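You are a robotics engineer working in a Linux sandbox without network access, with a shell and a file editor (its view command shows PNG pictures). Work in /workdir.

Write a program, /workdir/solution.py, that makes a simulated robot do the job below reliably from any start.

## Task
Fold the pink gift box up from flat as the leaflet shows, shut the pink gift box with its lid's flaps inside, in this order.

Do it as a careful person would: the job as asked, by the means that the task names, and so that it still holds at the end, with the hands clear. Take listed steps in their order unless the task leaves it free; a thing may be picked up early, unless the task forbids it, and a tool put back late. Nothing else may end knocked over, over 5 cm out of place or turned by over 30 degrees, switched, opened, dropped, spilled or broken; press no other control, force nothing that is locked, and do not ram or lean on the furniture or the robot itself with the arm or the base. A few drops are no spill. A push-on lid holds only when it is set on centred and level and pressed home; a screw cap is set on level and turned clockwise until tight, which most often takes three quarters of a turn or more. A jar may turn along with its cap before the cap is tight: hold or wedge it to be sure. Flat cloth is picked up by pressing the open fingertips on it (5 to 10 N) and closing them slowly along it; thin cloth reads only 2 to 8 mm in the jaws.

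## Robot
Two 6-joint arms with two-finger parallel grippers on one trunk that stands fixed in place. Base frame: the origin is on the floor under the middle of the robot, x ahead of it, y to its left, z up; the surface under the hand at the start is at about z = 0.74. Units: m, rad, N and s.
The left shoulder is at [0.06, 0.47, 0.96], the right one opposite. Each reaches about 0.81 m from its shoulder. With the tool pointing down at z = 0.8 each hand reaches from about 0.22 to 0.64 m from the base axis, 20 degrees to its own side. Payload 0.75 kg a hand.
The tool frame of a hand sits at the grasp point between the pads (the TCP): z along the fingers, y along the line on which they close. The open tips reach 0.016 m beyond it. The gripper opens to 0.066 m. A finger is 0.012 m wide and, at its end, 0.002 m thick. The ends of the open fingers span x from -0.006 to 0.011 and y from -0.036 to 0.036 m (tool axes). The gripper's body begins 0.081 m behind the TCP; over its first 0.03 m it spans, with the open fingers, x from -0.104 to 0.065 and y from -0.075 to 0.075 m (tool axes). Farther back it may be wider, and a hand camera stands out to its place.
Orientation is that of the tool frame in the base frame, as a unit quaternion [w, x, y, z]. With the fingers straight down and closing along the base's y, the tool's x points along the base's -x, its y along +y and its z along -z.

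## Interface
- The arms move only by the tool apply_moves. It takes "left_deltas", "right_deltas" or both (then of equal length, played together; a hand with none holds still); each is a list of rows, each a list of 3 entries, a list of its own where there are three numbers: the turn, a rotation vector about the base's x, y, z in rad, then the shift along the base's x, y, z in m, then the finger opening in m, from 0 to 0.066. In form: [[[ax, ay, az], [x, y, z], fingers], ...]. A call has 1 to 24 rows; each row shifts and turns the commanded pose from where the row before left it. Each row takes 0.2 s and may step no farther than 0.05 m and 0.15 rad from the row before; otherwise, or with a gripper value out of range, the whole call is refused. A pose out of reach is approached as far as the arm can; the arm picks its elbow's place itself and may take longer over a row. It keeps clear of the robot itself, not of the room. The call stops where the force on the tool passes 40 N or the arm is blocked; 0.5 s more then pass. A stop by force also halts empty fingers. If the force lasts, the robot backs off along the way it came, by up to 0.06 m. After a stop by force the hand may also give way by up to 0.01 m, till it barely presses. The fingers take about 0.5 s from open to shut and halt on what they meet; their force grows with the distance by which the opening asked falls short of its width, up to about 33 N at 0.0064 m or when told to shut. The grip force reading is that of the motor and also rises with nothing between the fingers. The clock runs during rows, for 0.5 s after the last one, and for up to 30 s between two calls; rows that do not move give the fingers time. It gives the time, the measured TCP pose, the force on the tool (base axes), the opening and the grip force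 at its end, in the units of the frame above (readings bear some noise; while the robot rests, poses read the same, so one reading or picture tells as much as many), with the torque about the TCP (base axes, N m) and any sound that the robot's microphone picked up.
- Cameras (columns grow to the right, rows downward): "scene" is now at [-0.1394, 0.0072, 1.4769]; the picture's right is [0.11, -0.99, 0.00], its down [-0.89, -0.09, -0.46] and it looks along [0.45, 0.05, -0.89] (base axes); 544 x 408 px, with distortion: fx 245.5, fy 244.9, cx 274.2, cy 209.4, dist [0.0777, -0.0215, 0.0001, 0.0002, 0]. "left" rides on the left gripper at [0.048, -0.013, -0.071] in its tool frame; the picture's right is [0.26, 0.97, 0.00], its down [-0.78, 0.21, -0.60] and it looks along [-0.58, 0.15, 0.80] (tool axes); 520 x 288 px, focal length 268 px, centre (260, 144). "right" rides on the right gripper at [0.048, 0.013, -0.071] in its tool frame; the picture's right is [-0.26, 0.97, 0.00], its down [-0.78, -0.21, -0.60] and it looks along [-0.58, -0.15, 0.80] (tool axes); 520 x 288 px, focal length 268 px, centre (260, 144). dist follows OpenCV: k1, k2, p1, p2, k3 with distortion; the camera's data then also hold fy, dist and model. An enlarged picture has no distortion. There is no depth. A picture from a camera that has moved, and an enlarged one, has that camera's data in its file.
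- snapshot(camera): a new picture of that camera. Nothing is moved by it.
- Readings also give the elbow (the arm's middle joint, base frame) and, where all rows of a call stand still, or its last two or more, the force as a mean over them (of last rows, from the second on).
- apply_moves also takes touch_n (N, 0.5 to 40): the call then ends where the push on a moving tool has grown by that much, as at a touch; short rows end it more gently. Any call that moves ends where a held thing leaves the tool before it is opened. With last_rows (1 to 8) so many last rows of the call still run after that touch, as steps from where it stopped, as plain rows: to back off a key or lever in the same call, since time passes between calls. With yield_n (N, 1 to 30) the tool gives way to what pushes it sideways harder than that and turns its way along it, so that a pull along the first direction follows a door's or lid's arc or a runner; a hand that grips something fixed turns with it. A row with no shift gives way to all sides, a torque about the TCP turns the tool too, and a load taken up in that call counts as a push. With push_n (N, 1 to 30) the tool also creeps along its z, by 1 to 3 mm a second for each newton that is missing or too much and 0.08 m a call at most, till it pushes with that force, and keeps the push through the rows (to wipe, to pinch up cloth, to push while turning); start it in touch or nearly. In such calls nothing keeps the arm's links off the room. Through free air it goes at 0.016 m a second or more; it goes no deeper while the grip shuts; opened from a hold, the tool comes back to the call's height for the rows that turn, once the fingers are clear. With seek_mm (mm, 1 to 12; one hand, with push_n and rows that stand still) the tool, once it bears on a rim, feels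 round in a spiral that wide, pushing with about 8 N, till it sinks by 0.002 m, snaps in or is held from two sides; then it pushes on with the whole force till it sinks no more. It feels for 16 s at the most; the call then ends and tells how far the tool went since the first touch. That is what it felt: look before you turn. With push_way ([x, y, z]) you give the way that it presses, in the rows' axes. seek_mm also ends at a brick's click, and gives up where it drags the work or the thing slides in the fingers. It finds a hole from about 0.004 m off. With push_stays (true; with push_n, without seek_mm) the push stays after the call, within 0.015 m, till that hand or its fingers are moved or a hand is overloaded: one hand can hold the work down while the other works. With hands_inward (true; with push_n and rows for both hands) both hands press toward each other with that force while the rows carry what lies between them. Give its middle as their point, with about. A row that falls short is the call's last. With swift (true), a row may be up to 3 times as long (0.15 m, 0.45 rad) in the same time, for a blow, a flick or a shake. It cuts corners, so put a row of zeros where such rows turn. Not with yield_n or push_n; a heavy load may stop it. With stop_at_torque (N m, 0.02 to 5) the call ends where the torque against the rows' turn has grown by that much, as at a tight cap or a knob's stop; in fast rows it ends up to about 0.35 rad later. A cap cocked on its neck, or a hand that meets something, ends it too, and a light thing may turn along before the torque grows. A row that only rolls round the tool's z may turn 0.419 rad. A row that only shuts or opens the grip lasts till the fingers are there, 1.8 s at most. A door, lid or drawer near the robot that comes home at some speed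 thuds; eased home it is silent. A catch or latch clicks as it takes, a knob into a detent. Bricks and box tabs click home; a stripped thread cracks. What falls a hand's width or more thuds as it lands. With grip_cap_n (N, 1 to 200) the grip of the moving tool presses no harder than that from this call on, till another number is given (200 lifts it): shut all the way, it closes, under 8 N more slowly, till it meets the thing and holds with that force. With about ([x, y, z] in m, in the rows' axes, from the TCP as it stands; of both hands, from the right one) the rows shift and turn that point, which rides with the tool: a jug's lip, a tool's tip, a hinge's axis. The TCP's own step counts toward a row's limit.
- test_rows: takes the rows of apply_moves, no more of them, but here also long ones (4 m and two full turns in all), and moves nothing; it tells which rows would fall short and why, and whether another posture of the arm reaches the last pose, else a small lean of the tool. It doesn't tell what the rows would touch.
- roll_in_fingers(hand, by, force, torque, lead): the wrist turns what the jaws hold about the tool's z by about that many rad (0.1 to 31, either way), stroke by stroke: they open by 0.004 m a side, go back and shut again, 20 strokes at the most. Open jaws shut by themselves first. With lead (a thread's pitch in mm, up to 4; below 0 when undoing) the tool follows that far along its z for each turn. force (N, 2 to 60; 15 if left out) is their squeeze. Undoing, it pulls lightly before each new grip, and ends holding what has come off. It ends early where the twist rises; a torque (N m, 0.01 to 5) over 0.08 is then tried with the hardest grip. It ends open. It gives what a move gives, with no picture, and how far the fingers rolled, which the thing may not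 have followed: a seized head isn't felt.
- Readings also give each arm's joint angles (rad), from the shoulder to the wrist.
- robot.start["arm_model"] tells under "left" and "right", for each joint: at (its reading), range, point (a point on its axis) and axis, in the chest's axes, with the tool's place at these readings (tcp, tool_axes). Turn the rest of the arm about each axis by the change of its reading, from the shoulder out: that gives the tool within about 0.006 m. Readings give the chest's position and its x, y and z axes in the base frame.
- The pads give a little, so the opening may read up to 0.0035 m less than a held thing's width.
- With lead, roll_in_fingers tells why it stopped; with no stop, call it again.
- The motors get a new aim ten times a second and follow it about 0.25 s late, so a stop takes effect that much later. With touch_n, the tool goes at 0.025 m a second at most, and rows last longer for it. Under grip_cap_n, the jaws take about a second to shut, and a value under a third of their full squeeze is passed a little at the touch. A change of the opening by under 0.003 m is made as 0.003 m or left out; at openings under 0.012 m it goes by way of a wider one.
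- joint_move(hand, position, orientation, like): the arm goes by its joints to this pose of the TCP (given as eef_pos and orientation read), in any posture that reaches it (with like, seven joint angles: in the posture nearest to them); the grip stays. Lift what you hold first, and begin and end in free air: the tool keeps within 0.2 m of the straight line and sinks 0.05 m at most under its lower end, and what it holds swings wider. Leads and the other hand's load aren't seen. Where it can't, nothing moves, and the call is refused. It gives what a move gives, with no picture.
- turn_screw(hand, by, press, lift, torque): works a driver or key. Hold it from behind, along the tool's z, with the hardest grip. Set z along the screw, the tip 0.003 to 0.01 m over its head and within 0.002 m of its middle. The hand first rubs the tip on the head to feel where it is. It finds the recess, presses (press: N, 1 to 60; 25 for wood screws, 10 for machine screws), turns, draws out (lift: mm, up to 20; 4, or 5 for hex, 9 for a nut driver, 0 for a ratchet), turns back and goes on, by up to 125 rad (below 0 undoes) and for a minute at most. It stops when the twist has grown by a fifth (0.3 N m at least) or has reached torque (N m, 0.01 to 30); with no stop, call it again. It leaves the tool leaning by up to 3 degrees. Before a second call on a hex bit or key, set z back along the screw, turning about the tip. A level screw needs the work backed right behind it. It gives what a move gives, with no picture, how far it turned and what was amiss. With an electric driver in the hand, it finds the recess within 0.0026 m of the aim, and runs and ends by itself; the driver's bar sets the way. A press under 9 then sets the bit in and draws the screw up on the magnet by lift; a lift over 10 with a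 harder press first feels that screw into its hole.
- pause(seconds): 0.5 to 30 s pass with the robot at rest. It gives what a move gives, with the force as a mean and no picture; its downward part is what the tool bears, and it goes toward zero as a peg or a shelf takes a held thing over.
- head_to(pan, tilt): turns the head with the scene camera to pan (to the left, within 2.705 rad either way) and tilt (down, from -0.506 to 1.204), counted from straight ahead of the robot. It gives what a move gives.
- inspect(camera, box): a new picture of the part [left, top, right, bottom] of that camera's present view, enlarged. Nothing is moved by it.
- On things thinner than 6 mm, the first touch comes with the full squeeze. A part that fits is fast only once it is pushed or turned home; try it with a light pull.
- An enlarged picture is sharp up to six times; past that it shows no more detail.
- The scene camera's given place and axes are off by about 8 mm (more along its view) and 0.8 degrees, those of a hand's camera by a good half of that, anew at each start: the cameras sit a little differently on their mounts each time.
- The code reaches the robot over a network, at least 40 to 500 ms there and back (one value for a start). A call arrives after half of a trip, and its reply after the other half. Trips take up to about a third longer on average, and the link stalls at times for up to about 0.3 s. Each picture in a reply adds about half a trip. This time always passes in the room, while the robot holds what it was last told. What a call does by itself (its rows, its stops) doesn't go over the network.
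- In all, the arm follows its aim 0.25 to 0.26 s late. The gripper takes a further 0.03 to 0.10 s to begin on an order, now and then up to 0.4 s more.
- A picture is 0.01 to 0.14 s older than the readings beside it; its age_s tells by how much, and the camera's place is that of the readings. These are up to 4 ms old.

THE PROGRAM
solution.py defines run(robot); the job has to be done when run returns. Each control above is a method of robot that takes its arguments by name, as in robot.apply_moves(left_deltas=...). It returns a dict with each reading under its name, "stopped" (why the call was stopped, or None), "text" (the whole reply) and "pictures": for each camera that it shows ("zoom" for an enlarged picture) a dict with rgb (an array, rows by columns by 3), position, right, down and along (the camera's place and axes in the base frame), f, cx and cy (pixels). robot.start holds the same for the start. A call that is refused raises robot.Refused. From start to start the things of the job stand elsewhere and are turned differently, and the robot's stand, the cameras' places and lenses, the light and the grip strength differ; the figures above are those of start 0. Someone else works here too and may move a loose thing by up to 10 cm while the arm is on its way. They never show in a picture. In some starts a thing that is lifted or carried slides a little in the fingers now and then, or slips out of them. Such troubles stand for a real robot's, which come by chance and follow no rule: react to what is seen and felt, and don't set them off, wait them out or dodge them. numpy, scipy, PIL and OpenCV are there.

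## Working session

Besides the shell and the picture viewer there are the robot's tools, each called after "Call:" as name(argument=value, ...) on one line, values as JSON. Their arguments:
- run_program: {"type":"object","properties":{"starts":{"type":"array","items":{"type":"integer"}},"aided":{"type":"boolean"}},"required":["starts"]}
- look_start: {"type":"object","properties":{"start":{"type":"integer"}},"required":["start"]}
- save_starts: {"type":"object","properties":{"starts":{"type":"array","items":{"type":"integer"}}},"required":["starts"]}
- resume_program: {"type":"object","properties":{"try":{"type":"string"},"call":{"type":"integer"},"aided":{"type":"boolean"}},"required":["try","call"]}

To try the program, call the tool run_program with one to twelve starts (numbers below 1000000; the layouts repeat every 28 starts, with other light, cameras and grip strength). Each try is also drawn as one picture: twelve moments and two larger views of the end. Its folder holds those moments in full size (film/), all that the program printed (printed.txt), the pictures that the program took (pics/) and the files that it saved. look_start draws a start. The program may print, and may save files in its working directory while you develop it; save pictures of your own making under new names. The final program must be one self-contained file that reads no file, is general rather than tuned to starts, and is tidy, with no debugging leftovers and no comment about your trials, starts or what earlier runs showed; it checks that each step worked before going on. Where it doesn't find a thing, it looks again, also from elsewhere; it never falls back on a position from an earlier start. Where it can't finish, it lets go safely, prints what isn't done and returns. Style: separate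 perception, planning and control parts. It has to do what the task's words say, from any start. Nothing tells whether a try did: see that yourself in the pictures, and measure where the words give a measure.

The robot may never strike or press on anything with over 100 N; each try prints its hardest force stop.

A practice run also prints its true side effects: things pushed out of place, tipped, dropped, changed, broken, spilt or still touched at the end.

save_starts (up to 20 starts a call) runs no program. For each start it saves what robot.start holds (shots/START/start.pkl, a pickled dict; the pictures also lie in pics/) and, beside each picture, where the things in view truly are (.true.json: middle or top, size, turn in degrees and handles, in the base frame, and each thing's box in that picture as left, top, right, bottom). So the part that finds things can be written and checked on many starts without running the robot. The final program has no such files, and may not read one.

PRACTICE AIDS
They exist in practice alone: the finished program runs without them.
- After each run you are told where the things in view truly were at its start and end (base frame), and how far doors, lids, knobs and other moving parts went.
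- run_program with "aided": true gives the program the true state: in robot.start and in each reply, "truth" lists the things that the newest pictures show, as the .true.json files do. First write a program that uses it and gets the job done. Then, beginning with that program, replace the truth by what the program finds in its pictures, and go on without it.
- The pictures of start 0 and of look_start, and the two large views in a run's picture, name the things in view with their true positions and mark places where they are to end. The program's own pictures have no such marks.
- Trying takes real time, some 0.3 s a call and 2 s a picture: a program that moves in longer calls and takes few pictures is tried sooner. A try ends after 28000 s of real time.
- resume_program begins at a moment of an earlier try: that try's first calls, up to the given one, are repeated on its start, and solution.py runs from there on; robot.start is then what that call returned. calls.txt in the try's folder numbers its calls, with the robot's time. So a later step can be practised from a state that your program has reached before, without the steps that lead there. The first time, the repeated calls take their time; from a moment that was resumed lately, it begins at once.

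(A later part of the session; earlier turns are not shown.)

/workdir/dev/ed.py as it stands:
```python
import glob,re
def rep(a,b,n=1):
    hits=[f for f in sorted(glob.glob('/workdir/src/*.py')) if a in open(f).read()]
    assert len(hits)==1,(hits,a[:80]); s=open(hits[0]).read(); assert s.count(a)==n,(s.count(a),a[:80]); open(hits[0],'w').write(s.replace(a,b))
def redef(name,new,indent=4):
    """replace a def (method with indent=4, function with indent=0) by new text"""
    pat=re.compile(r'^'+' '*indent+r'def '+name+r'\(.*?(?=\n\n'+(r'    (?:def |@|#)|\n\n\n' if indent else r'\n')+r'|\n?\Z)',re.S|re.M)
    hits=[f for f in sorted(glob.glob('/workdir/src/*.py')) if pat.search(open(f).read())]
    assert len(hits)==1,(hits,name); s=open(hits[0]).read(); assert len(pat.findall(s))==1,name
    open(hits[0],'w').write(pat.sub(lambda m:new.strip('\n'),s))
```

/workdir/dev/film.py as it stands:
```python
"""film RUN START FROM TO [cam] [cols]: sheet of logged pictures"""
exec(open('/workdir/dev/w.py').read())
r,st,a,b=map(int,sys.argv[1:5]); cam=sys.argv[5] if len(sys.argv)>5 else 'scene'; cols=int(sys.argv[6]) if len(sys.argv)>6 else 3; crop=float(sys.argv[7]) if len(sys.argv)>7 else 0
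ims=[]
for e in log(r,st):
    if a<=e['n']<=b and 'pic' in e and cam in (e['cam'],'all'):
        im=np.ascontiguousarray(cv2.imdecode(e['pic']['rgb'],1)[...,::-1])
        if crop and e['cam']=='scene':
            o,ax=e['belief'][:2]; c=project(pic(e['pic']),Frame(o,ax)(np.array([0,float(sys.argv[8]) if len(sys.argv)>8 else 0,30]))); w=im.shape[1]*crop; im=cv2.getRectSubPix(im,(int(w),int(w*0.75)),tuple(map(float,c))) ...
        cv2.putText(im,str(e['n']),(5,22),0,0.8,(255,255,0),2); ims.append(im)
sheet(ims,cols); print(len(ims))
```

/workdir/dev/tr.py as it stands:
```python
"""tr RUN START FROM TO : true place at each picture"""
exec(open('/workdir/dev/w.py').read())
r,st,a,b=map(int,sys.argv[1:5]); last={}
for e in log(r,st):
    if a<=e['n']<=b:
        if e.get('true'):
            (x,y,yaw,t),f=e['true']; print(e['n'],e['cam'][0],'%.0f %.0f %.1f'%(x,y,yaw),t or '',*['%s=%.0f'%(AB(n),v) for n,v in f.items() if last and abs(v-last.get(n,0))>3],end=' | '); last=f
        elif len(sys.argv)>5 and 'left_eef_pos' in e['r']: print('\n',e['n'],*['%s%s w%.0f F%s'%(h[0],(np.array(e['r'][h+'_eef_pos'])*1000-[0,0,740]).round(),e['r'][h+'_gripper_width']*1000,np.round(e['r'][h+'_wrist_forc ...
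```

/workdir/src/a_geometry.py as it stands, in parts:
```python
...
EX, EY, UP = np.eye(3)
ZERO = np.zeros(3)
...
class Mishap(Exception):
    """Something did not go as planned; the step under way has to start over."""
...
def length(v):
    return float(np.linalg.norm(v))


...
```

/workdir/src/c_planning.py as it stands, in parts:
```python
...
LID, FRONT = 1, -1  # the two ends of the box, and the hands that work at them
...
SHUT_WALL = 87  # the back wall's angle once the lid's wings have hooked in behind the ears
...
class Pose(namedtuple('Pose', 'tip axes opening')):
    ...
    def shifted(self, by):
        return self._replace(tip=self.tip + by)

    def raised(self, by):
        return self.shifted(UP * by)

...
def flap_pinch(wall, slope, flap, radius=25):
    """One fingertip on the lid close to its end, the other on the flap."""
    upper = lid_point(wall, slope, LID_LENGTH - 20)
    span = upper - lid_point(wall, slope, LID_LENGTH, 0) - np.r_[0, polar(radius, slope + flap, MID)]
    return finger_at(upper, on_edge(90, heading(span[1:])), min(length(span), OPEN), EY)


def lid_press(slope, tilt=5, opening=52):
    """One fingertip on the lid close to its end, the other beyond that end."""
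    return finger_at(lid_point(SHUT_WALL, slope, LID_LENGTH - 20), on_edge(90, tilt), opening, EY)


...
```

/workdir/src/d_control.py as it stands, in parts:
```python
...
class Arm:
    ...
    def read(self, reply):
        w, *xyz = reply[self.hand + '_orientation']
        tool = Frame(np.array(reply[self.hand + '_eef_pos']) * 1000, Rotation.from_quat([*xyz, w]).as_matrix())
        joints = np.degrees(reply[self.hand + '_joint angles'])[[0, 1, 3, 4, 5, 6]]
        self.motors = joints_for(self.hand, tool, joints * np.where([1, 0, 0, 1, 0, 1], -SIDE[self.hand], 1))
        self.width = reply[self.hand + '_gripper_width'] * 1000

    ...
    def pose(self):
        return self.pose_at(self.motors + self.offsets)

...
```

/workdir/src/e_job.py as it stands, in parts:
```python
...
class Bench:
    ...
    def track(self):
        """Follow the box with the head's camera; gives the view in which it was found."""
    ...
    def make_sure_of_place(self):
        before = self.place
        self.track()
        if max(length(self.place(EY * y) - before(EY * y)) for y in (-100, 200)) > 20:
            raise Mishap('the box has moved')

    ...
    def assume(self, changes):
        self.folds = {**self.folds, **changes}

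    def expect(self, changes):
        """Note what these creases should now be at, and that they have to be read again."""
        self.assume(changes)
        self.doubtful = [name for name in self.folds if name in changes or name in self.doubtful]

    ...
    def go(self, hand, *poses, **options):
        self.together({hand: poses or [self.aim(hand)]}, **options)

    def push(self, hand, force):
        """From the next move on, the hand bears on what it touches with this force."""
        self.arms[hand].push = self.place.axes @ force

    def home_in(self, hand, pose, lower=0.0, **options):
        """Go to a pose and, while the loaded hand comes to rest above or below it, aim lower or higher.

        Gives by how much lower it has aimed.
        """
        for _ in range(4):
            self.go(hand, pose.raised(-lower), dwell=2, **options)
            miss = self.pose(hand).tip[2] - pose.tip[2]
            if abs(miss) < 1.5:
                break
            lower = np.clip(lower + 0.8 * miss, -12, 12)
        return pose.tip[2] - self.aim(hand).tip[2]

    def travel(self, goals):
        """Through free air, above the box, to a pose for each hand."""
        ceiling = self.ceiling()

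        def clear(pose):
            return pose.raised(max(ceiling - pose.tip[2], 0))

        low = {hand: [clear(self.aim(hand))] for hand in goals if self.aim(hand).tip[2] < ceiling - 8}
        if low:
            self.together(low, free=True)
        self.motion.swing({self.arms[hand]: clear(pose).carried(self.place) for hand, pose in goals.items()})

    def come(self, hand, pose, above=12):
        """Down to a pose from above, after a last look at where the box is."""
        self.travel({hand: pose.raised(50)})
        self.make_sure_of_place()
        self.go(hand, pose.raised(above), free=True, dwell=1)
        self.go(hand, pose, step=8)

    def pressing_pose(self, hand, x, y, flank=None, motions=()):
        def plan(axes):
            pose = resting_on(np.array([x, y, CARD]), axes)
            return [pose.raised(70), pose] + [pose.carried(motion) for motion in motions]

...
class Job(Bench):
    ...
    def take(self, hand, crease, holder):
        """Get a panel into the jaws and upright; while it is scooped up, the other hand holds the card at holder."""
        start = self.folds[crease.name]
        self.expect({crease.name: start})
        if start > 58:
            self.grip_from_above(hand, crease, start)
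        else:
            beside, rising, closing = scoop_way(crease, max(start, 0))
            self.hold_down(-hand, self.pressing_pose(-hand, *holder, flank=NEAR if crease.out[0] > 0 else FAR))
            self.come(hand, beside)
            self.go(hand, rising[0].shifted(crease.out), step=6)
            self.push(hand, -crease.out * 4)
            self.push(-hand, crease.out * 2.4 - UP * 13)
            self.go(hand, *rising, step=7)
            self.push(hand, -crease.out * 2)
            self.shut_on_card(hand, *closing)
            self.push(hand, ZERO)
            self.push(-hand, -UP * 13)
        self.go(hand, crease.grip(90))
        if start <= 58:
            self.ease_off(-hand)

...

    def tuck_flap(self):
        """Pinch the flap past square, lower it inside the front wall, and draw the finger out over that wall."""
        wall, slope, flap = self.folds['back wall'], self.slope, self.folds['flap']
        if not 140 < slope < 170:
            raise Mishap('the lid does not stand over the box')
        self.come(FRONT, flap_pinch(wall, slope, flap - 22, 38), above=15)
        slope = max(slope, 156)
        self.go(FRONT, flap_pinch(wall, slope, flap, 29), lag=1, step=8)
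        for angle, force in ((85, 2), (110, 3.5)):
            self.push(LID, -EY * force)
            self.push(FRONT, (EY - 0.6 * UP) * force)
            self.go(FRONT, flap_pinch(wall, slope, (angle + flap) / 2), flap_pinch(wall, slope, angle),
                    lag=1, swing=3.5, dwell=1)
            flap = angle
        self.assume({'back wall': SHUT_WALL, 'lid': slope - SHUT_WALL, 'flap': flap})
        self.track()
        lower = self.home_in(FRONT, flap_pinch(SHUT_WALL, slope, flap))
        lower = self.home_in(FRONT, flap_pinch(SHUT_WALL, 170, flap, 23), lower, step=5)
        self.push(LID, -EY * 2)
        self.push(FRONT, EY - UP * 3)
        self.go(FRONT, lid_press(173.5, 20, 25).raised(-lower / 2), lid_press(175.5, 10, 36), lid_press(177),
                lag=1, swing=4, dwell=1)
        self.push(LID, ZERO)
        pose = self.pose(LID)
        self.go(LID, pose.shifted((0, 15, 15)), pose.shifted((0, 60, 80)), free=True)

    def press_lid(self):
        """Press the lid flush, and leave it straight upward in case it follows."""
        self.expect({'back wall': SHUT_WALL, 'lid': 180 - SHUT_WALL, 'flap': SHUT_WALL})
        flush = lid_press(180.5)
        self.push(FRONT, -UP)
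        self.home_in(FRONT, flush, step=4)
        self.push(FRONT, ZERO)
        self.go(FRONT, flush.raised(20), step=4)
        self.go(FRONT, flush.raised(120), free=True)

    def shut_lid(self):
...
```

```bash
cd /workdir; python3 dev/tr.py 79 17 516 536 l; echo; for s in 2 3 11 18 6 8; do echo "--- $s";  dev/o 79 $s | sed -n '/== shutting/,$p' | cut -c1-160; done; python3 dev/film.py 79 17 514 539 all 3
```

```text
516 l 419 -24 -0.6  | 
 517 l[417.  25. 165.] w56 F[-12.  15.  -3.] 518 s 419 -23 -0.3  | 
 519 l[421.  32. 137.] w56 F[ 1. -3.  4.] 
 520 l[419.  30. 120.] w56 F[ 2. -3.  4.] 
 521 l[424.  32. 107.] w43 F[ 11. -11.  -1.] 
 522 l[424.  29. 105.] w35 F[11. -8. -2.] 
 523 l[427.  29. 102.] w29 F[10. -7.  1.] 524 s 422 -18 -0.3  flap=127 lid=68 BW=87 | 
 525 l[427.  28. 102.] w28 F[-2.  3. -4.] 
 526 l[430.  40.  68.] w28 F[2. 0. 3.] 
 527 l[429.  37.  70.] w25 F[0. 1. 1.] 
 528 l[422.  38.  66.] w52 F[-4.  4.  2.] 
 529 l[422.  38.  66.] w52 F[-4.  4.  2.] 
 530 l[422.  38.  65.] w52 F[-8.  6. 10.] 
 531 l[422.  38.  64.] w52 F[-4.  2. 16.] 
 532 l[423.  37.  65.] w52 F[-6.  6. 21.] 
 533 l[423.  36.  63.] w52 F[-1. -1. 22.] 
 534 l[427.  44.  78.] w52 F[-0. -0. -6.] 
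 535 l[428.  43. 177.] w52 F[ 0. -1. -5.] 
 536 l[378. 184. 175.] w66 F[ 9. -7. -1.] 
--- 2
481 == shutting the lid t=896
512  seen 416 -16 -0.3   lid=58 NBE=90(saw 85) BW=91 FBE=90(saw 84) IW=91 WT=88
535  seen 421 -6 -0.3   flap=89(saw 108) lid=90 BW=87 FBE=89(saw 84)
535 == shutting the lid t=1012
547  seen 421 -6 -0.3   flap=86(saw 72) lid=94(saw 99) FBE=89(saw 84)
547 == end t=1051
547 UNDONE None
547 end t=1051
--- 3
479 == shutting the lid t=981
510  seen 415 25 0.9   IW=88 WT=90 lid=60 NBE=90(saw 85) BW=91 FBE=90(saw 82)
530 !! heard: thud
535  seen 420 -35 0.0   flap=80 lid=55 NBE=86 BW=51 FBE=86
535 == shutting the lid t=1108
572  seen 414 12 -1.6   lid=68 NBE=89(saw 84) BW=83 FBE=89(saw 82)
594  seen 416 2 -2.5   flap=86 lid=94 NBE=89(saw 84) BW=87 FBE=89(saw 83)
594 == end t=1246
594 UNDONE None
594 end t=1246
--- 11
503 == shutting the lid t=932
534  seen 408 21 0.0   IW=87 WT=92 lid=57 BW=91 NBE=90(saw 83) FBE=90(saw 83) FS=89(saw 95)
557  seen 414 11 -0.6   flap=89(saw 108) lid=90 BW=87 NBE=89(saw 83) FBE=89(saw 83) FS=89(saw 95)
557 == shutting the lid t=1051
568  seen 413 11 -0.6   flap=87(saw 108) lid=93 NBE=89(saw 83) FBE=89(saw 83) FS=89(saw 95)
568 == end t=1087
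568 UNDONE None
568 end t=1087
--- 18
498 == shutting the lid t=928
520 !! stopped in row 1 (right hand): the force on the tool passed its limit at 40 N 
520 MISHAP a move was stopped in row 1 (right hand): the force on the tool passed its limit at 40 N shut_lid:1649/swing_lid_over:1590/hold_down:1216
521   . 421 24 0 NBE=87 F[ -8 -73 30]e[0 0 0]w0
531  seen 421 24 0.3   IW=99(saw 90) WT=80(saw 90) NBE=87
531 == shutting the lid t=990
550  seen 420 17 -0.6   IW=86(saw 90) WT=93 lid=57 NBE=90(saw 84) BW=90 FBE=90(saw 83)
551 !! right hand : row 14 (row 14: the arm is stretched; short by 0.005 m and 0.052 rad)
569  seen 423 10 -1.6   IW=86(saw 90) flap=85 lid=95 NBE=89(saw 84) BW=87 FBE=89(saw 83)
569 == end t=1077
569 UNDONE None
569 end t=1077
--- 6
477 == shutting the lid t=829
508  seen 416 25 0.9   IW=87 WT=92 lid=60 NBE=90(saw 84) BW=91 FBE=90(saw 82)
527 !! heard: thud
532  seen 416 -31 0.6   flap=86(saw 65) lid=94(saw 89) NBE=89(saw 84) FBE=89(saw 82)
532 == end t=938
532 UNDONE None
532 end t=938
--- 8
516 == shutting the lid t=1044
523  track 415 24 0.9 tilt 1 ERR 3 -0 -0.6
547  seen 415 21 0.3   IW=89 lid=60 NBE=90(saw 83) WT=90 BW=91 FBE=90(saw 82)
571  seen 417 9 0.9   flap=87(saw 108) lid=93 NBE=90(saw 83) FBE=90(saw 82)
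571 == end t=1173
571 UNDONE None
571 end t=1173
7
```

View /tmp/m.png

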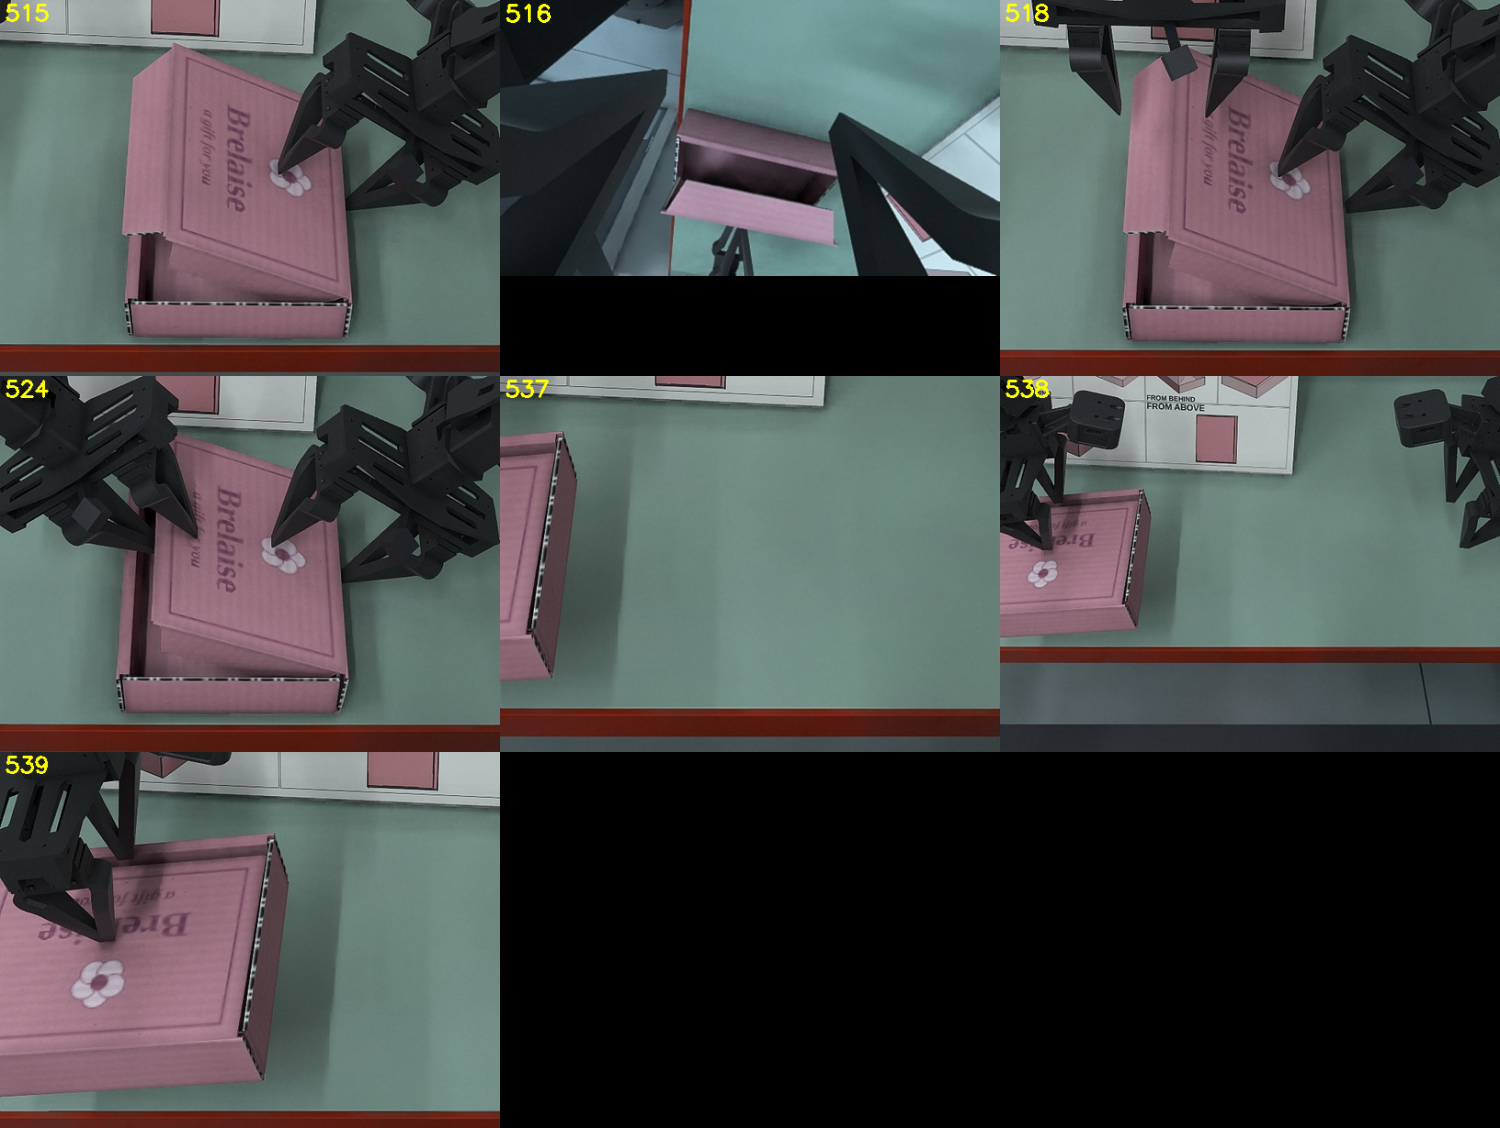

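```bash
cd /workdir; python3 dev/tr.py 79 18 431 437 l; echo; python3 dev/tr.py 79 18 515 521 r; echo; python3 dev/tr.py 79 18 533 538 r; echo; grep -n -E "^(434|435|519|520)\b" runs/079_start18/calls.txt | cut -c1-700; python3 dev/film.py 79 18 432 436 scene 2; cp /tmp/m.png /tmp/m1.png; python3 dev/film.py 79 18 516 521 scene 2; python3 -c "
import cv2,numpy as np
a,b=cv2.imread('/tmp/m1.png'),cv2.imread('/tmp/m.png'); cv2.imwrite('/tmp/m.png',np.vstack([a,b]))"
```

```text
 431 l[377. 144. 161.] w66 F[-2.  1.  1.] 
 432 l[377. 144. 161.] w66 F[-2.  1.  0.] 
 433 l[311. 186.  96.] w66 F[ 6. -5. -3.] 434 s 357 -90 -1.3  | 
 435 l[298. 174.  29.] w66 F[2. 1. 4.] 436 s 357 -90 -0.9  | 
 437 l[296. 152.  39.] w66 F[-1. -1. -5.] 

 515 r[ 389. -105.  188.] w0 F[ 1. -0.  3.] 
 516 r[413. -66. 172.] w0 F[-6. -6.  1.] 517 s 416 11 0.0  | 
 518 r[406. -75.  58.] w0 F[1. 0. 3.] 
 519 r[410. -62.  52.] w0 F[-8. -9. 17.] 
 520 r[405. -70.  37.] w0 F[-1.  0. -6.] 521 s 421 24 0.3  | 

 533 r[426. -60. 169.] w0 F[-6. -6.  2.] 534 s 421 24 0.3  | 
 535 r[414. -41.  67.] w0 F[-2. -2.  3.] 
 536 r[415. -37.  53.] w0 F[-7. -5.  6.] 
 537 r[415. -37.  53.] w0 F[ 8.  7. 20.] 
 538 r[415. -38.  52.] w0 F[ 8.  7. 20.] 
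434:434 809.6 s inspect
435:435 811.5 s apply_moves
519:519 974.1 s apply_moves
520:520 975.3 s apply_moves
2
2
```

View /tmp/m.png

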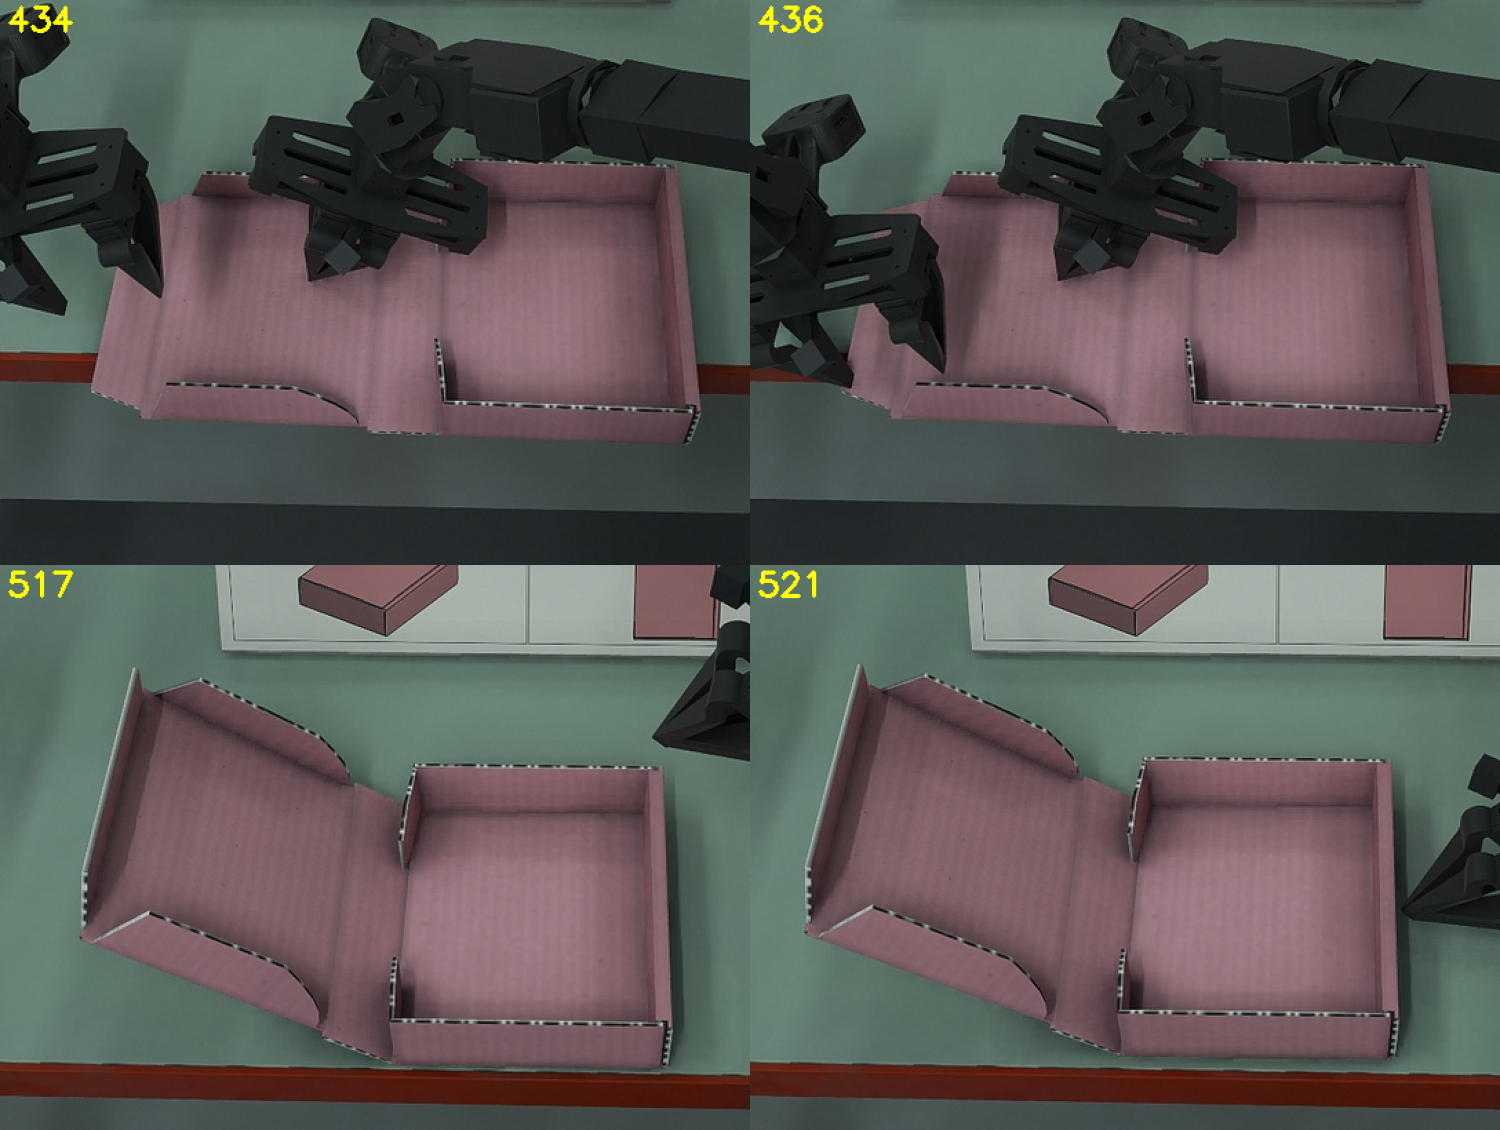

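```bash
cd /workdir; python3 - <<'E'
exec(open('/workdir/dev/ed.py').read())
redef('come','''
    def come(self, hand, pose, above=12):
        """Down to a pose from above, after a last look at where the box is and once the hand has settled over it."""
        self.travel({hand: pose.raised(above + 38)})
        self.make_sure_of_place()
        for _ in range(3):
            self.go(hand, pose.raised(above), free=True, dwell=1)
            if length((self.pose(hand).tip - pose.tip)[:2]) < 6:
                break
        self.go(hand, pose, step=8)
''')
rep("self.come(hand, beside)","self.come(hand, beside, above=24)")
rep('''        self.push(FRONT, EY - UP * 3)
        self.go(FRONT, lid_press(173.5, 20, 25).raised(-lower / 2), lid_press(175.5, 10, 36), lid_press(177),
                lag=1, swing=4, dwell=1)
''','''        self.push(FRONT, -UP * 2)
        self.go(FRONT, *[lid_press(171.5, tilt, 24).raised(-lower / 2) for tilt in (30, 5)], swing=4, dwell=1)
        self.go(FRONT, lid_press(171.5).raised(-lower / 2), dwell=2)
        self.go(FRONT, lid_press(177), step=4)
''')
rep("and draw the finger out over that wall.","and lift that finger out over the wall.")
E
python3 dev/tr.py 79 11 320 329 r; echo; python3 dev/tr.py 79 11 343 353 r; echo; python3 dev/film.py 79 11 321 329 scene 2
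```

```text
 320 r[ 384. -357.  170.] w66 F[ 2.  0. -4.] 
 321 r[ 384. -357.  170.] w66 F[ 2.  1. -4.] 
 322 r[264. -24.  82.] w66 F[-3. -7.  3.] 323 s 374 -198 0.0  | 
 324 r[270. -23.  25.] w66 F[-1. -1.  3.] 
 325 r[270. -18.  18.] w66 F[ -6. -13.  12.] 
 326 r[273. -15.  18.] w66 F[-6. -9.  7.] 
 327 r[318. -24.  53.] w66 F[ 0. -1. -5.] 
 328 r[285. -20.  37.] w0 F[ 6.  9. -5.] 329 s 377 -198 0.6  | 

 343 r[ 381. -222.  168.] w66 F[ 3.  3. -3.] 
 344 r[265. -20.  88.] w66 F[-3. -7.  3.] 345 s 377 -199 0.6  | 
 346 r[272. -26.  23.] w66 F[1. 2. 4.] 
 347 r[272. -22.  16.] w66 F[ -5. -12.  12.] 
 348 r[275. -19.  17.] w66 F[-7. -8.  7.] 
 349 r[293. -23.  42.] w66 F[-9. -3. -8.] 
 350 r[283. -20.  40.] w2 F[ 6. 12.  0.] 
 351 r[288. -22.  40.] w2 F[-4. -7.  9.] 
 352 r[288. -21.  40.] w2 F[-4. -6.  9.] 
 353 r[288. -21.  40.] w2 F[-2. -5. 10.] 
2
```

View /tmp/m.png

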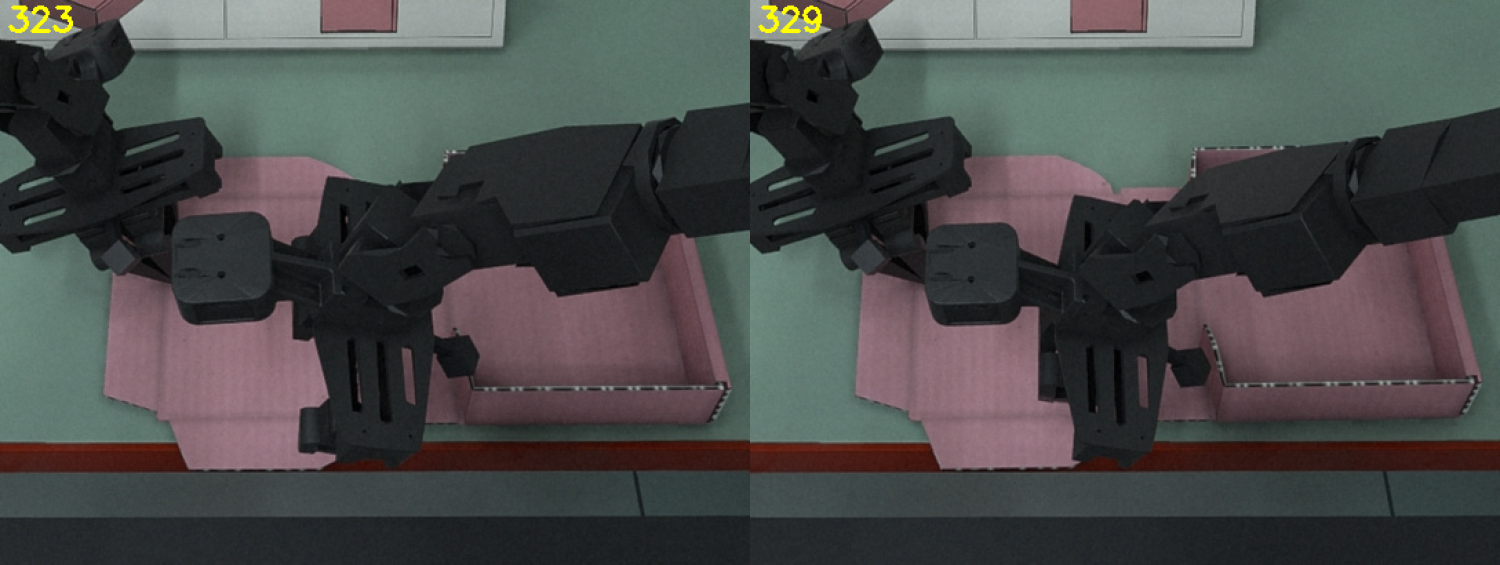

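```bash
cd /workdir; python3 dev/dry.py | tail -4; dev/mk watch=shutting until=2 from=79:17:485,79:3:479,79:6:477
```

```text
rolling the front wall in | box=2@travel:165/come:169/bend_front_over:444[lfinger]
raising the wings | q4=15@come:175/take:329/start_pair:368
calls 391 t 813
```

Call:
resume_program(try="079_start17", call=485, aided=true)

```text
start 17: the program ran to its end; ended at 1443 s after 152 calls; force stops 0; side effects: none; picture: runs/080_start17/film.png
truly, at the start (base frame, m): pink gift box middle [0.453, 0.046, 0.741], turned -170.0 degrees; pink gift box inner wall middle [0.427, 0.192, 0.741], turned to -0.0 degrees (shut 90.0, open 0.0); pink gift box wall top middle [0.431, 0.168, 0.741], turned to -0.0 degrees (shut 90.0, open 0.0); pink gift box front wall middle [0.436, 0.143, 0.741], turned to -0.0 degrees (shut 90.0, open 0.0); pink gift box right front ear middle [0.324, 0.125, 0.741], turned to 0.0 degrees (shut 90.0, open 0.0); pink gift box left front ear middle [0.546, 0.165, 0.741], turned to -0.0 degrees (shut 90.0, open 0.0); pink gift box right back ear middle [0.359, -0.07, 0.741], turned to 0.0 degrees (shut 90.0, open 0.0); pink gift box right side middle [0.342, 0.026, 0.741], turned to 0.0 degrees (shut 90.0, open 0.0); pink gift box right lid wing middle [0.386, -0.163, 0.741], turned to 0.0 degrees (shut 90.0, open 0.0); pink gift box left side middle [0.564, 0.066, 0.741], turned to 0.0 degrees (shut 90.0, open 0.0); pink gift box back wall middle [0.471, -0.05, 0.741], turned to -0.0 degrees (shut 90.0, open 0.0); leaflet middle [0.712, 0.114, 0.873], turned -93.0 degrees; pink gift box lid middle [0.487, -0.142, 0.741], turned to 0.0 degrees (shut 90.0, open 0.0); blue vent cap middle [0.495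, 0.56, 0.748], turned -90.0 degrees; pink gift box lid flap middle [0.503, -0.229, 0.741], turned to 0.0 degrees (shut 90.0, open 0.0); refill bottle middle [0.585, 0.56, 0.767], turned -90.0 degrees
truly, at the end (base frame, m): pink gift box middle [0.413, -0.011, 0.741], turned -178.0 degrees; pink gift box wall top middle [0.41, 0.062, 0.784], turned to 94.7 degrees (shut 90.0, open 0.0); pink gift box front wall middle [0.41, 0.066, 0.763], turned to 89.3 degrees (shut 90.0, open 0.0); pink gift box inner wall middle [0.41, 0.059, 0.763], turned to 84.3 degrees (shut 90.0, open 0.0); pink gift box lid flap middle [0.411, 0.054, 0.761], turned to 84.2 degrees (shut 90.0, open 0.0); pink gift box back wall middle [0.417, -0.089, 0.763], turned to 87.3 degrees (shut 90.0, open 0.0); pink gift box right back ear middle [0.35, -0.087, 0.763], turned to 89.3 degrees (shut 90.0, open 0.0); pink gift box lid middle [0.414, -0.018, 0.781], turned to 95.3 degrees (shut 90.0, open 0.0); pink gift box right side middle [0.322, -0.015, 0.763], turned to 89.7 degrees (shut 90.0, open 0.0); pink gift box right lid wing middle [0.329, -0.02, 0.765], turned to 98.6 degrees (shut 90.0, open 0.0); pink gift box left lid wing middle [0.498, -0.012, 0.765], turned to 99.0 degrees (shut 90.0, open 0.0); pink gift box left side middle [0.505, -0.007, 0.763], turned to 89.7 degrees (shut 90.0, open 0.0); leaflet middle [0.712, 0.114, 0.873], turned -93.0 degrees; blue vent cap middle [0.495, 0.56, 0.748], turned -90.0 degrees; refill bottle middle [0.585, 0.56, 0.767], turned -90.0 degrees
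truly, parts that move: pink gift box inner wall turns from 90 (shut) to 0 (open) degrees: -0 at the start, -0 to 110.6 on the way, 84.3 at the end; pink gift box wall top turns from 90 (shut) to 0 (open) degrees: -0 at the start, -0.2 to 98.8 on the way, 94.7 at the end; pink gift box front wall turns from 90 (shut) to 0 (open) degrees: -0 at the start, -5.7 to 91.6 on the way, 89.3 at the end; pink gift box right front ear turns from 90 (shut) to 0 (open) degrees: 0 at the start, -1 to 153.4 on the way, 89.5 at the end; pink gift box left front ear turns from 90 (shut) to 0 (open) degrees: -0 at the start, -0.9 to 144.9 on the way, 89.5 at the end; pink gift box right back ear turns from 90 (shut) to 0 (open) degrees: 0 at the start, -1 to 154.3 on the way, 89.3 at the end; pink gift box right side turns from 90 (shut) to 0 (open) degrees: 0 at the start, 0 to 135 on the way, 89.7 at the end; pink gift box right lid wing turns from 90 (shut) to 0 (open) degrees: 0 at the start, -1.5 to 172 on the way, 98.6 at the end
```

```bash
cd /workdir; dev/o | cut -c1-170
```

```text
#### runs/080_start17
485 == shutting the lid t=0
491   . shut_o 369 -80 0 flap=64 NS=90 NFE=90 WT=79 FW=100 IW=100 NW=100 FW=89 NBE=85 FFE=90 BW=36 FS=89 FBE=84 F[-93 -34 19]e[-1 1 -0]w2
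510   . swing_ 417 -22 -1 flap=64 NS=90 NFE=90 lid=4 WT=93 FW=100 IW=86 NW=100 FW=90 NBE=88 FFE=90 BW=76 FS=90 FBE=88 L[ -2 109 66]e[-2 2 -1]w66 F[ -3 -55 48]e[-1 1 5]w0
512   . swing_ 417 -22 -1 flap=64 NS=90 NFE=90 lid=22 WT=94 FW=100 IW=86 NW=100 FW=90 NBE=90 FFE=90 BW=91 FS=90 FBE=90 L[ 0 69 58]e[ 0 2 -0]w66 F[ -3 -56 48]e[-1 0 5]w0
514   . swing_ 417 -22 -1 flap=64 NS=90 NFE=90 lid=62 WT=94 FW=100 IW=86 NW=99 FW=90 NBE=90 FFE=90 BW=91 FS=90 FBE=90 L[ 2 51 51]e[ 2 -1 3]w66 F[ -3 -54 47]e[-1 2 4]w0
516   . swing_ 417 -22 -1 flap=64 NS=90 NFE=90 lid=61 WT=94 FW=100 IW=86 NW=99 FW=90 NBE=90 FFE=90 BW=91 FS=90 FBE=90 L[ 2 52 51]e[ 2 -1 3]w66 F[ -3 -54 47]e[-1 2 4]w0
522  seen 417 -19 -0.3   flap=64 NS=90 NFE=90 lid=59 WT=94(saw 89) FW=100 IW=84(saw 90) NW=99 FW=89 NBE=90(saw 85) FFE=90 BW=91 FS=90 FBE=90(saw 84)
528   . tuck_f 420 -19 -1 flap=69 lid=63 L[ 2 57 54]e[2 1 6]w66 F[ 2 -56 100]e[2 1 9]w43
530   . tuck_f 420 -20 -0 flap=92 lid=63 L[ 4 54 57]e[ 4 -2 9]w66 F[ 0 -48 97]e[0 4 9]w35
532   . tuck_f 420 -17 -0 flap=122 lid=63 L[ 3 52 57]e[ 3 -4 9]w66 F[ 0 -41 96]e[0 6 9]w29
535   . home_i 421 -16 -1 flap=126 lid=64 BW=88 L[ 0 53 58]e[ 3 -5 10]w66 F[ -1 -37 95]e[-1 7 8]w29
537   . home_i 421 -16 -1 flap=127 lid=67 BW=88 L[ 0 53 58]e[ 3 -5 10]w66 F[ -1 -38 87]e[-1 6 6]w29
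539   . home_i 421 -16 -1 flap=134 lid=81 L[-0 52 58]e[ 3 -6 10]w66 F[ -1 -42 58]e[-1 9 8]w27
541   . home_i 421 -16 -1 flap=134 lid=81 L[-0 52 58]e[ 3 -6 10]w66 F[ -1 -42 58]e[-1 9 8]w27
544   . tuck_f 428 -14 -2 flap=116 lid=80 BW=86 L[ 1 51 50]e[ 4 -7 2]w66 F[ 8 -48 76]e[ 8 7 17]w30
546   . tuck_f 423 -4 -2 flap=88 lid=80 BW=86 L[-1 49 50]e[ 2 -9 2]w66 F[ 1 -60 69]e[ 1 8 11]w53
548   . tuck_f 423 -4 -2 flap=87 lid=81 BW=86 L[-1 49 50]e[ 2 -9 2]w66 F[ 2 -59 68]e[ 2 11 18]w52
551   . home_i 424 -4 -2 flap=87 lid=81 BW=86 F[ 2 -59 68]e[ 2 11 25]w52
553   . home_i 428 -8 -2 flap=87 lid=81 BW=86 F[ 6 -54 67]e[ 6 16 36]w52
555   . home_i 428 -9 -2 flap=87 lid=81 BW=86 F[ 6 -54 67]e[ 6 16 36]w52
557   . home_i 428 -9 -2 flap=87 lid=81 BW=86 F[ 6 -54 67]e[ 6 17 36]w52
559   . press_ 426 -1 -2 flap=81 lid=79 BW=86 F[ 4 -62 72]e[4 8 9]w52
564  seen 428 27 -1.6   flap=81 lid=47 WT=94(saw 89) IW=85(saw 90) NBE=86 BW=50 FBE=86
564 == shutting the lid t=1276
571   . shut_o 425 28 -1 F[-94 -34 18]e[-3 1 -1]w2
590   . swing_ 415 -24 -0 L[ 0 109 64]e[ 0 3 -3]w66 F[ -1 -56 48]e[0 0 5]w0
592   . swing_ 415 -24 -0 lid=53 BW=75 L[ 2 71 53]e[ 2 4 -6]w66 F[ -1 -56 48]e[0 0 5]w0
594   . swing_ 415 -24 -0 lid=64 NBE=90 BW=91 FBE=90 L[ 5 52 49]e[ 5 -0 1]w66 F[ -1 -55 48]e[0 1 5]w0
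596   . swing_ 415 -24 -0 flap=78 lid=68 NBE=89 BW=87 FBE=89 L[ 5 54 48]e[5 1 0]w66 F[ -1 -55 48]e[0 1 5]w0
602  seen 415 -19 0.6   flap=78 lid=69 WT=95(saw 89) IW=84(saw 90) NBE=89(saw 85) BW=83 FBE=89
608   . tuck_f 417 -17 0 lid=74 L[ 6 62 51]e[6 3 3]w66 F[ -1 -53 86]e[-1 -4 -1]w40
610   . tuck_f 413 -19 2 flap=89 lid=74 L[ 6 56 54]e[ 5 -3 6]w66 F[ -6 -49 86]e[-6 -2 -3]w35
612   . tuck_f 413 -18 2 flap=118 lid=75 L[ 6 54 54]e[ 6 -4 6]w66 F[ -7 -43 84]e[-7 -1 -3]w30
615   . home_i 411 -15 2 flap=118 lid=73 L[ 5 53 55]e[ 3 -7 7]w66 F[ -7 -43 85]e[-7 1 -2]w28
617   . home_i 411 -15 2 flap=118 lid=73 L[ 5 52 55]e[ 4 -7 7]w66 F[ -7 -43 86]e[-7 1 -3]w28
619   . home_i 409 -15 3 flap=115 lid=84 BW=87 L[ 4 51 56]e[ 2 -8 7]w66 F[-10 -52 57]e[-10 -1 -2]w27
621   . tuck_f 416 -18 3 flap=90 lid=88 BW=87 L[ 4 55 54]e[ 3 -4 6]w66 F[ -2 -57 58]e[-2 -2 -5]w25
623   . tuck_f 413 -10 3 flap=90 lid=88 BW=87 L[ 4 56 54]e[ 3 -4 6]w66 F[ -4 -73 58]e[-4 -4 -5]w52
625   . tuck_f 413 -10 3 flap=86 lid=93 BW=87 L[ 4 56 54]e[ 3 -3 6]w66 F[ -4 -73 46]e[-4 -4 -4]w52
628   . home_i 413 -11 3 flap=84 lid=95 BW=87 F[ -3 -73 41]e[-3 -3 -2]w52
630   . home_i 413 -11 3 flap=84 lid=95 BW=87 F[ -3 -73 41]e[-3 -3 -3]w52
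632   . press_ 413 -11 3 flap=84 lid=95 BW=87 F[ -0 -71 60]e[-0 -1 -2]w52
637  seen 413 -11 2.5   flap=84 lid=95 WT=95(saw 89) IW=84(saw 90) NBE=89(saw 85) BW=87
637 == end t=1440
637 UNDONE None
637 end t=1440
```

```bash
cd /workdir; python3 - <<'E'
exec(open('/workdir/dev/ed.py').read())
s=open('src/e_job.py').read(); a=s.index('    def home_in('); b=s.index('    def travel('); open('src/e_job.py','w').write(s[:a]+s[b:])
redef('tuck_flap','''
    def bear_on_lid(self, pose, pinching=False):
        """Bring the front hand to a pose on the lid. How far it comes to rest off it sets its push from then on."""
        self.go(FRONT, pose, step=5, swing=3.5, lag=1, dwell=2)
        if pinching:
            self.track()
        miss = self.pose(FRONT).tip - pose.tip
        _, inward, upward = self.arms[FRONT].push @ self.place.axes - miss * [0, 0.25, 1.1]
        if upward < -25:
            raise Mishap('the lid does not go down')
        self.push(FRONT, EY * np.clip(inward, -1, 6) * pinching + UP * min(upward, 10))
        if pinching:
            self.push(LID, -EY * np.clip(inward, 2, 6))

    def tuck_flap(self):
        """Pinch the flap past square, lower it inside the front wall, and lift that finger out over the wall."""
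        wall, slope, flap = self.folds['back wall'], self.slope, self.folds['flap']
        if not 140 < slope < 170:
            raise Mishap('the lid does not stand over the box')
        self.come(FRONT, flap_pinch(wall, slope, flap - 22, 38), above=15)
        top = max(slope, 156)
        self.bear_on_lid(flap_pinch(wall, top, flap, 29))
        self.push(LID, -EY * 2)
        self.arms[FRONT].push += self.place.axes @ EY * 1.5
        for slope, flap, radius in ((top, 85, 25), (top, 98, 23), (top, 110, 22), (max(top, 161), 110, 21),
                                    (166, 107, 20), (169, 104, 19), (171.5, 102, 18), (171.5, 102, 18)):
            self.assume({'back wall': SHUT_WALL, 'lid': slope - SHUT_WALL, 'flap': flap})
            self.bear_on_lid(flap_pinch(SHUT_WALL, slope, flap, radius), pinching=True)
        self.push(LID, -EY * 2)
        for pose in (lid_press(172, 23, 30), lid_press(172.5, 10, 39), lid_press(173), lid_press(176)):
            self.bear_on_lid(pose)
        self.push(LID, ZERO)
        pose = self.pose(LID)
        self.go(LID, pose.shifted((0, 15, 15)), pose.shifted((0, 60, 80)), free=True)
''')
redef('press_lid','''
    def press_lid(self):
        """Press the lid flush, and leave it straight upward in case it follows."""
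        self.expect({'back wall': SHUT_WALL, 'lid': 180 - SHUT_WALL, 'flap': SHUT_WALL})
        for slope in (177, 179, 180.3, 180.3):
            self.bear_on_lid(lid_press(slope))
        self.push(FRONT, ZERO)
        self.go(FRONT, lid_press(171), step=4)
        self.go(FRONT, lid_press(171).raised(100), free=True)
''')
rep("""        self.arms[FRONT].push += self.place.axes @ EY * 1.5
""","""        self.push(FRONT, self.pushes(FRONT) + EY * 1.5)
""")
rep("self.arms[FRONT].push @ self.place.axes - miss","self.pushes(FRONT) - miss")
rep('''    def travel(self, goals):''','''    def pushes(self, hand):
        return self.arms[hand].push @ self.place.axes

    def travel(self, goals):''')
E
python3 dev/dry.py | tail -4; dev/mk watch=shutting until=2 from=79:17:485,79:3:479,79:6:477
```

```text
rolling the front wall in | box=2@travel:155/come:159/bend_front_over:434[lfinger]
raising the wings | q4=15@come:165/take:319/start_pair:358
calls 399 t 826
```

Call:
resume_program(try="079_start17", call=485, aided=true)

```text
start 17: the program ran to its end; ended at 1286 s after 90 calls; force stops 0; side effects: none; picture: runs/081_start17/film.png
truly, at the start (base frame, m): pink gift box middle [0.453, 0.046, 0.741], turned -170.0 degrees; pink gift box inner wall middle [0.427, 0.192, 0.741], turned to -0.0 degrees (shut 90.0, open 0.0); pink gift box wall top middle [0.431, 0.168, 0.741], turned to -0.0 degrees (shut 90.0, open 0.0); pink gift box front wall middle [0.436, 0.143, 0.741], turned to -0.0 degrees (shut 90.0, open 0.0); pink gift box right front ear middle [0.324, 0.125, 0.741], turned to 0.0 degrees (shut 90.0, open 0.0); pink gift box left front ear middle [0.546, 0.165, 0.741], turned to -0.0 degrees (shut 90.0, open 0.0); pink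 gift box right back ear middle [0.359, -0.07, 0.741], turned to 0.0 degrees (shut 90.0, open 0.0); pink gift box right side middle [0.342, 0.026, 0.741], turned to 0.0 degrees (shut 90.0, open 0.0); pink gift box right lid wing middle [0.386, -0.163, 0.741], turned to 0.0 degrees (shut 90.0, open 0.0); pink gift box left side middle [0.564, 0.066, 0.741], turned to 0.0 degrees (shut 90.0, open 0.0); pink gift box back wall middle [0.471, -0.05, 0.741], turned to -0.0 degrees (shut 90.0, open 0.0); leaflet middle [0.712, 0.114, 0.873], turned -93.0 degrees; pink gift box lid middle [0.487, -0.142, 0.741], turned to 0.0 degrees (shut 90.0, open 0.0); blue vent cap middle [0.495, 0.56, 0.748], turned -90.0 degrees; pink gift box lid flap middle [0.503, -0.229, 0.741], turned to 0.0 degrees (shut 90.0, open 0.0); refill bottle middle [0.585, 0.56, 0.767], turned -90.0 degrees
truly, at the end (base frame, m): pink gift box middle [0.434, -0.014, 0.741], turned 170.0 degrees; pink gift box wall top middle [0.446, 0.059, 0.784], turned to 93.4 degrees (shut 90.0, open 0.0); pink gift box front wall middle [0.447, 0.062, 0.763], turned to 89.3 degrees (shut 90.0, open 0.0); pink gift box inner wall middle [0.446, 0.055, 0.763], turned to 85.6 degrees (shut 90.0, open 0.0); pink gift box lid flap middle [0.445, 0.051, 0.761], turned to 84.5 degrees (shut 90.0, open 0.0); pink gift box back wall middle [0.42, -0.09, 0.763], turned to 87.3 degrees (shut 90.0, open 0.0); pink gift box right back ear middle [0.355, -0.074, 0.763], turned to 89.3 degrees (shut 90.0, open 0.0); pink gift box right side middle [0.343, 0.002, 0.763], turned to 89.6 degrees (shut 90.0, open 0.0); pink gift box right lid wing middle [0.35, -0.004, 0.765], turned to 99.2 degrees (shut 90.0, open 0.0); pink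 gift box lid middle [0.432, -0.021, 0.781], turned to 95.1 degrees (shut 90.0, open 0.0); pink gift box left lid wing middle [0.516, -0.033, 0.765], turned to 99.5 degrees (shut 90.0, open 0.0); pink gift box left side middle [0.524, -0.03, 0.763], turned to 89.6 degrees (shut 90.0, open 0.0); leaflet middle [0.712, 0.114, 0.873], turned -93.0 degrees; blue vent cap middle [0.495, 0.56, 0.748], turned -90.0 degrees
truly, parts that move: pink gift box inner wall turns from 90 (shut) to 0 (open) degrees: -0 at the start, -0 to 99.7 on the way, 85.6 at the end; pink gift box wall top turns from 90 (shut) to 0 (open) degrees: -0 at the start, -0 to 93.6 on the way, 93.4 at the end; pink gift box front wall turns from 90 (shut) to 0 (open) degrees: -0 at the start, -0 to 89.6 on the way, 89.3 at the end; pink gift box right front ear turns from 90 (shut) to 0 (open) degrees: 0 at the start, 0 to 90 on the way, 89.5 at the end; pink gift box left front ear turns from 90 (shut) to 0 (open) degrees: -0 at the start, -0 to -0 on the way, -0 at the end; pink gift box right back ear turns from 90 (shut) to 0 (open) degrees: 0 at the start, 0 to 90.1 on the way, 89.3 at the end; pink gift box right side turns from 90 (shut) to 0 (open) degrees: 0 at the start, 0 to 89.6 on the way, 89.6 at the end; pink gift box right lid wing turns from 90 (shut) to 0 (open) degrees: 0 at the start, 0 to 99.5 on the way, 99.2 at the end
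```

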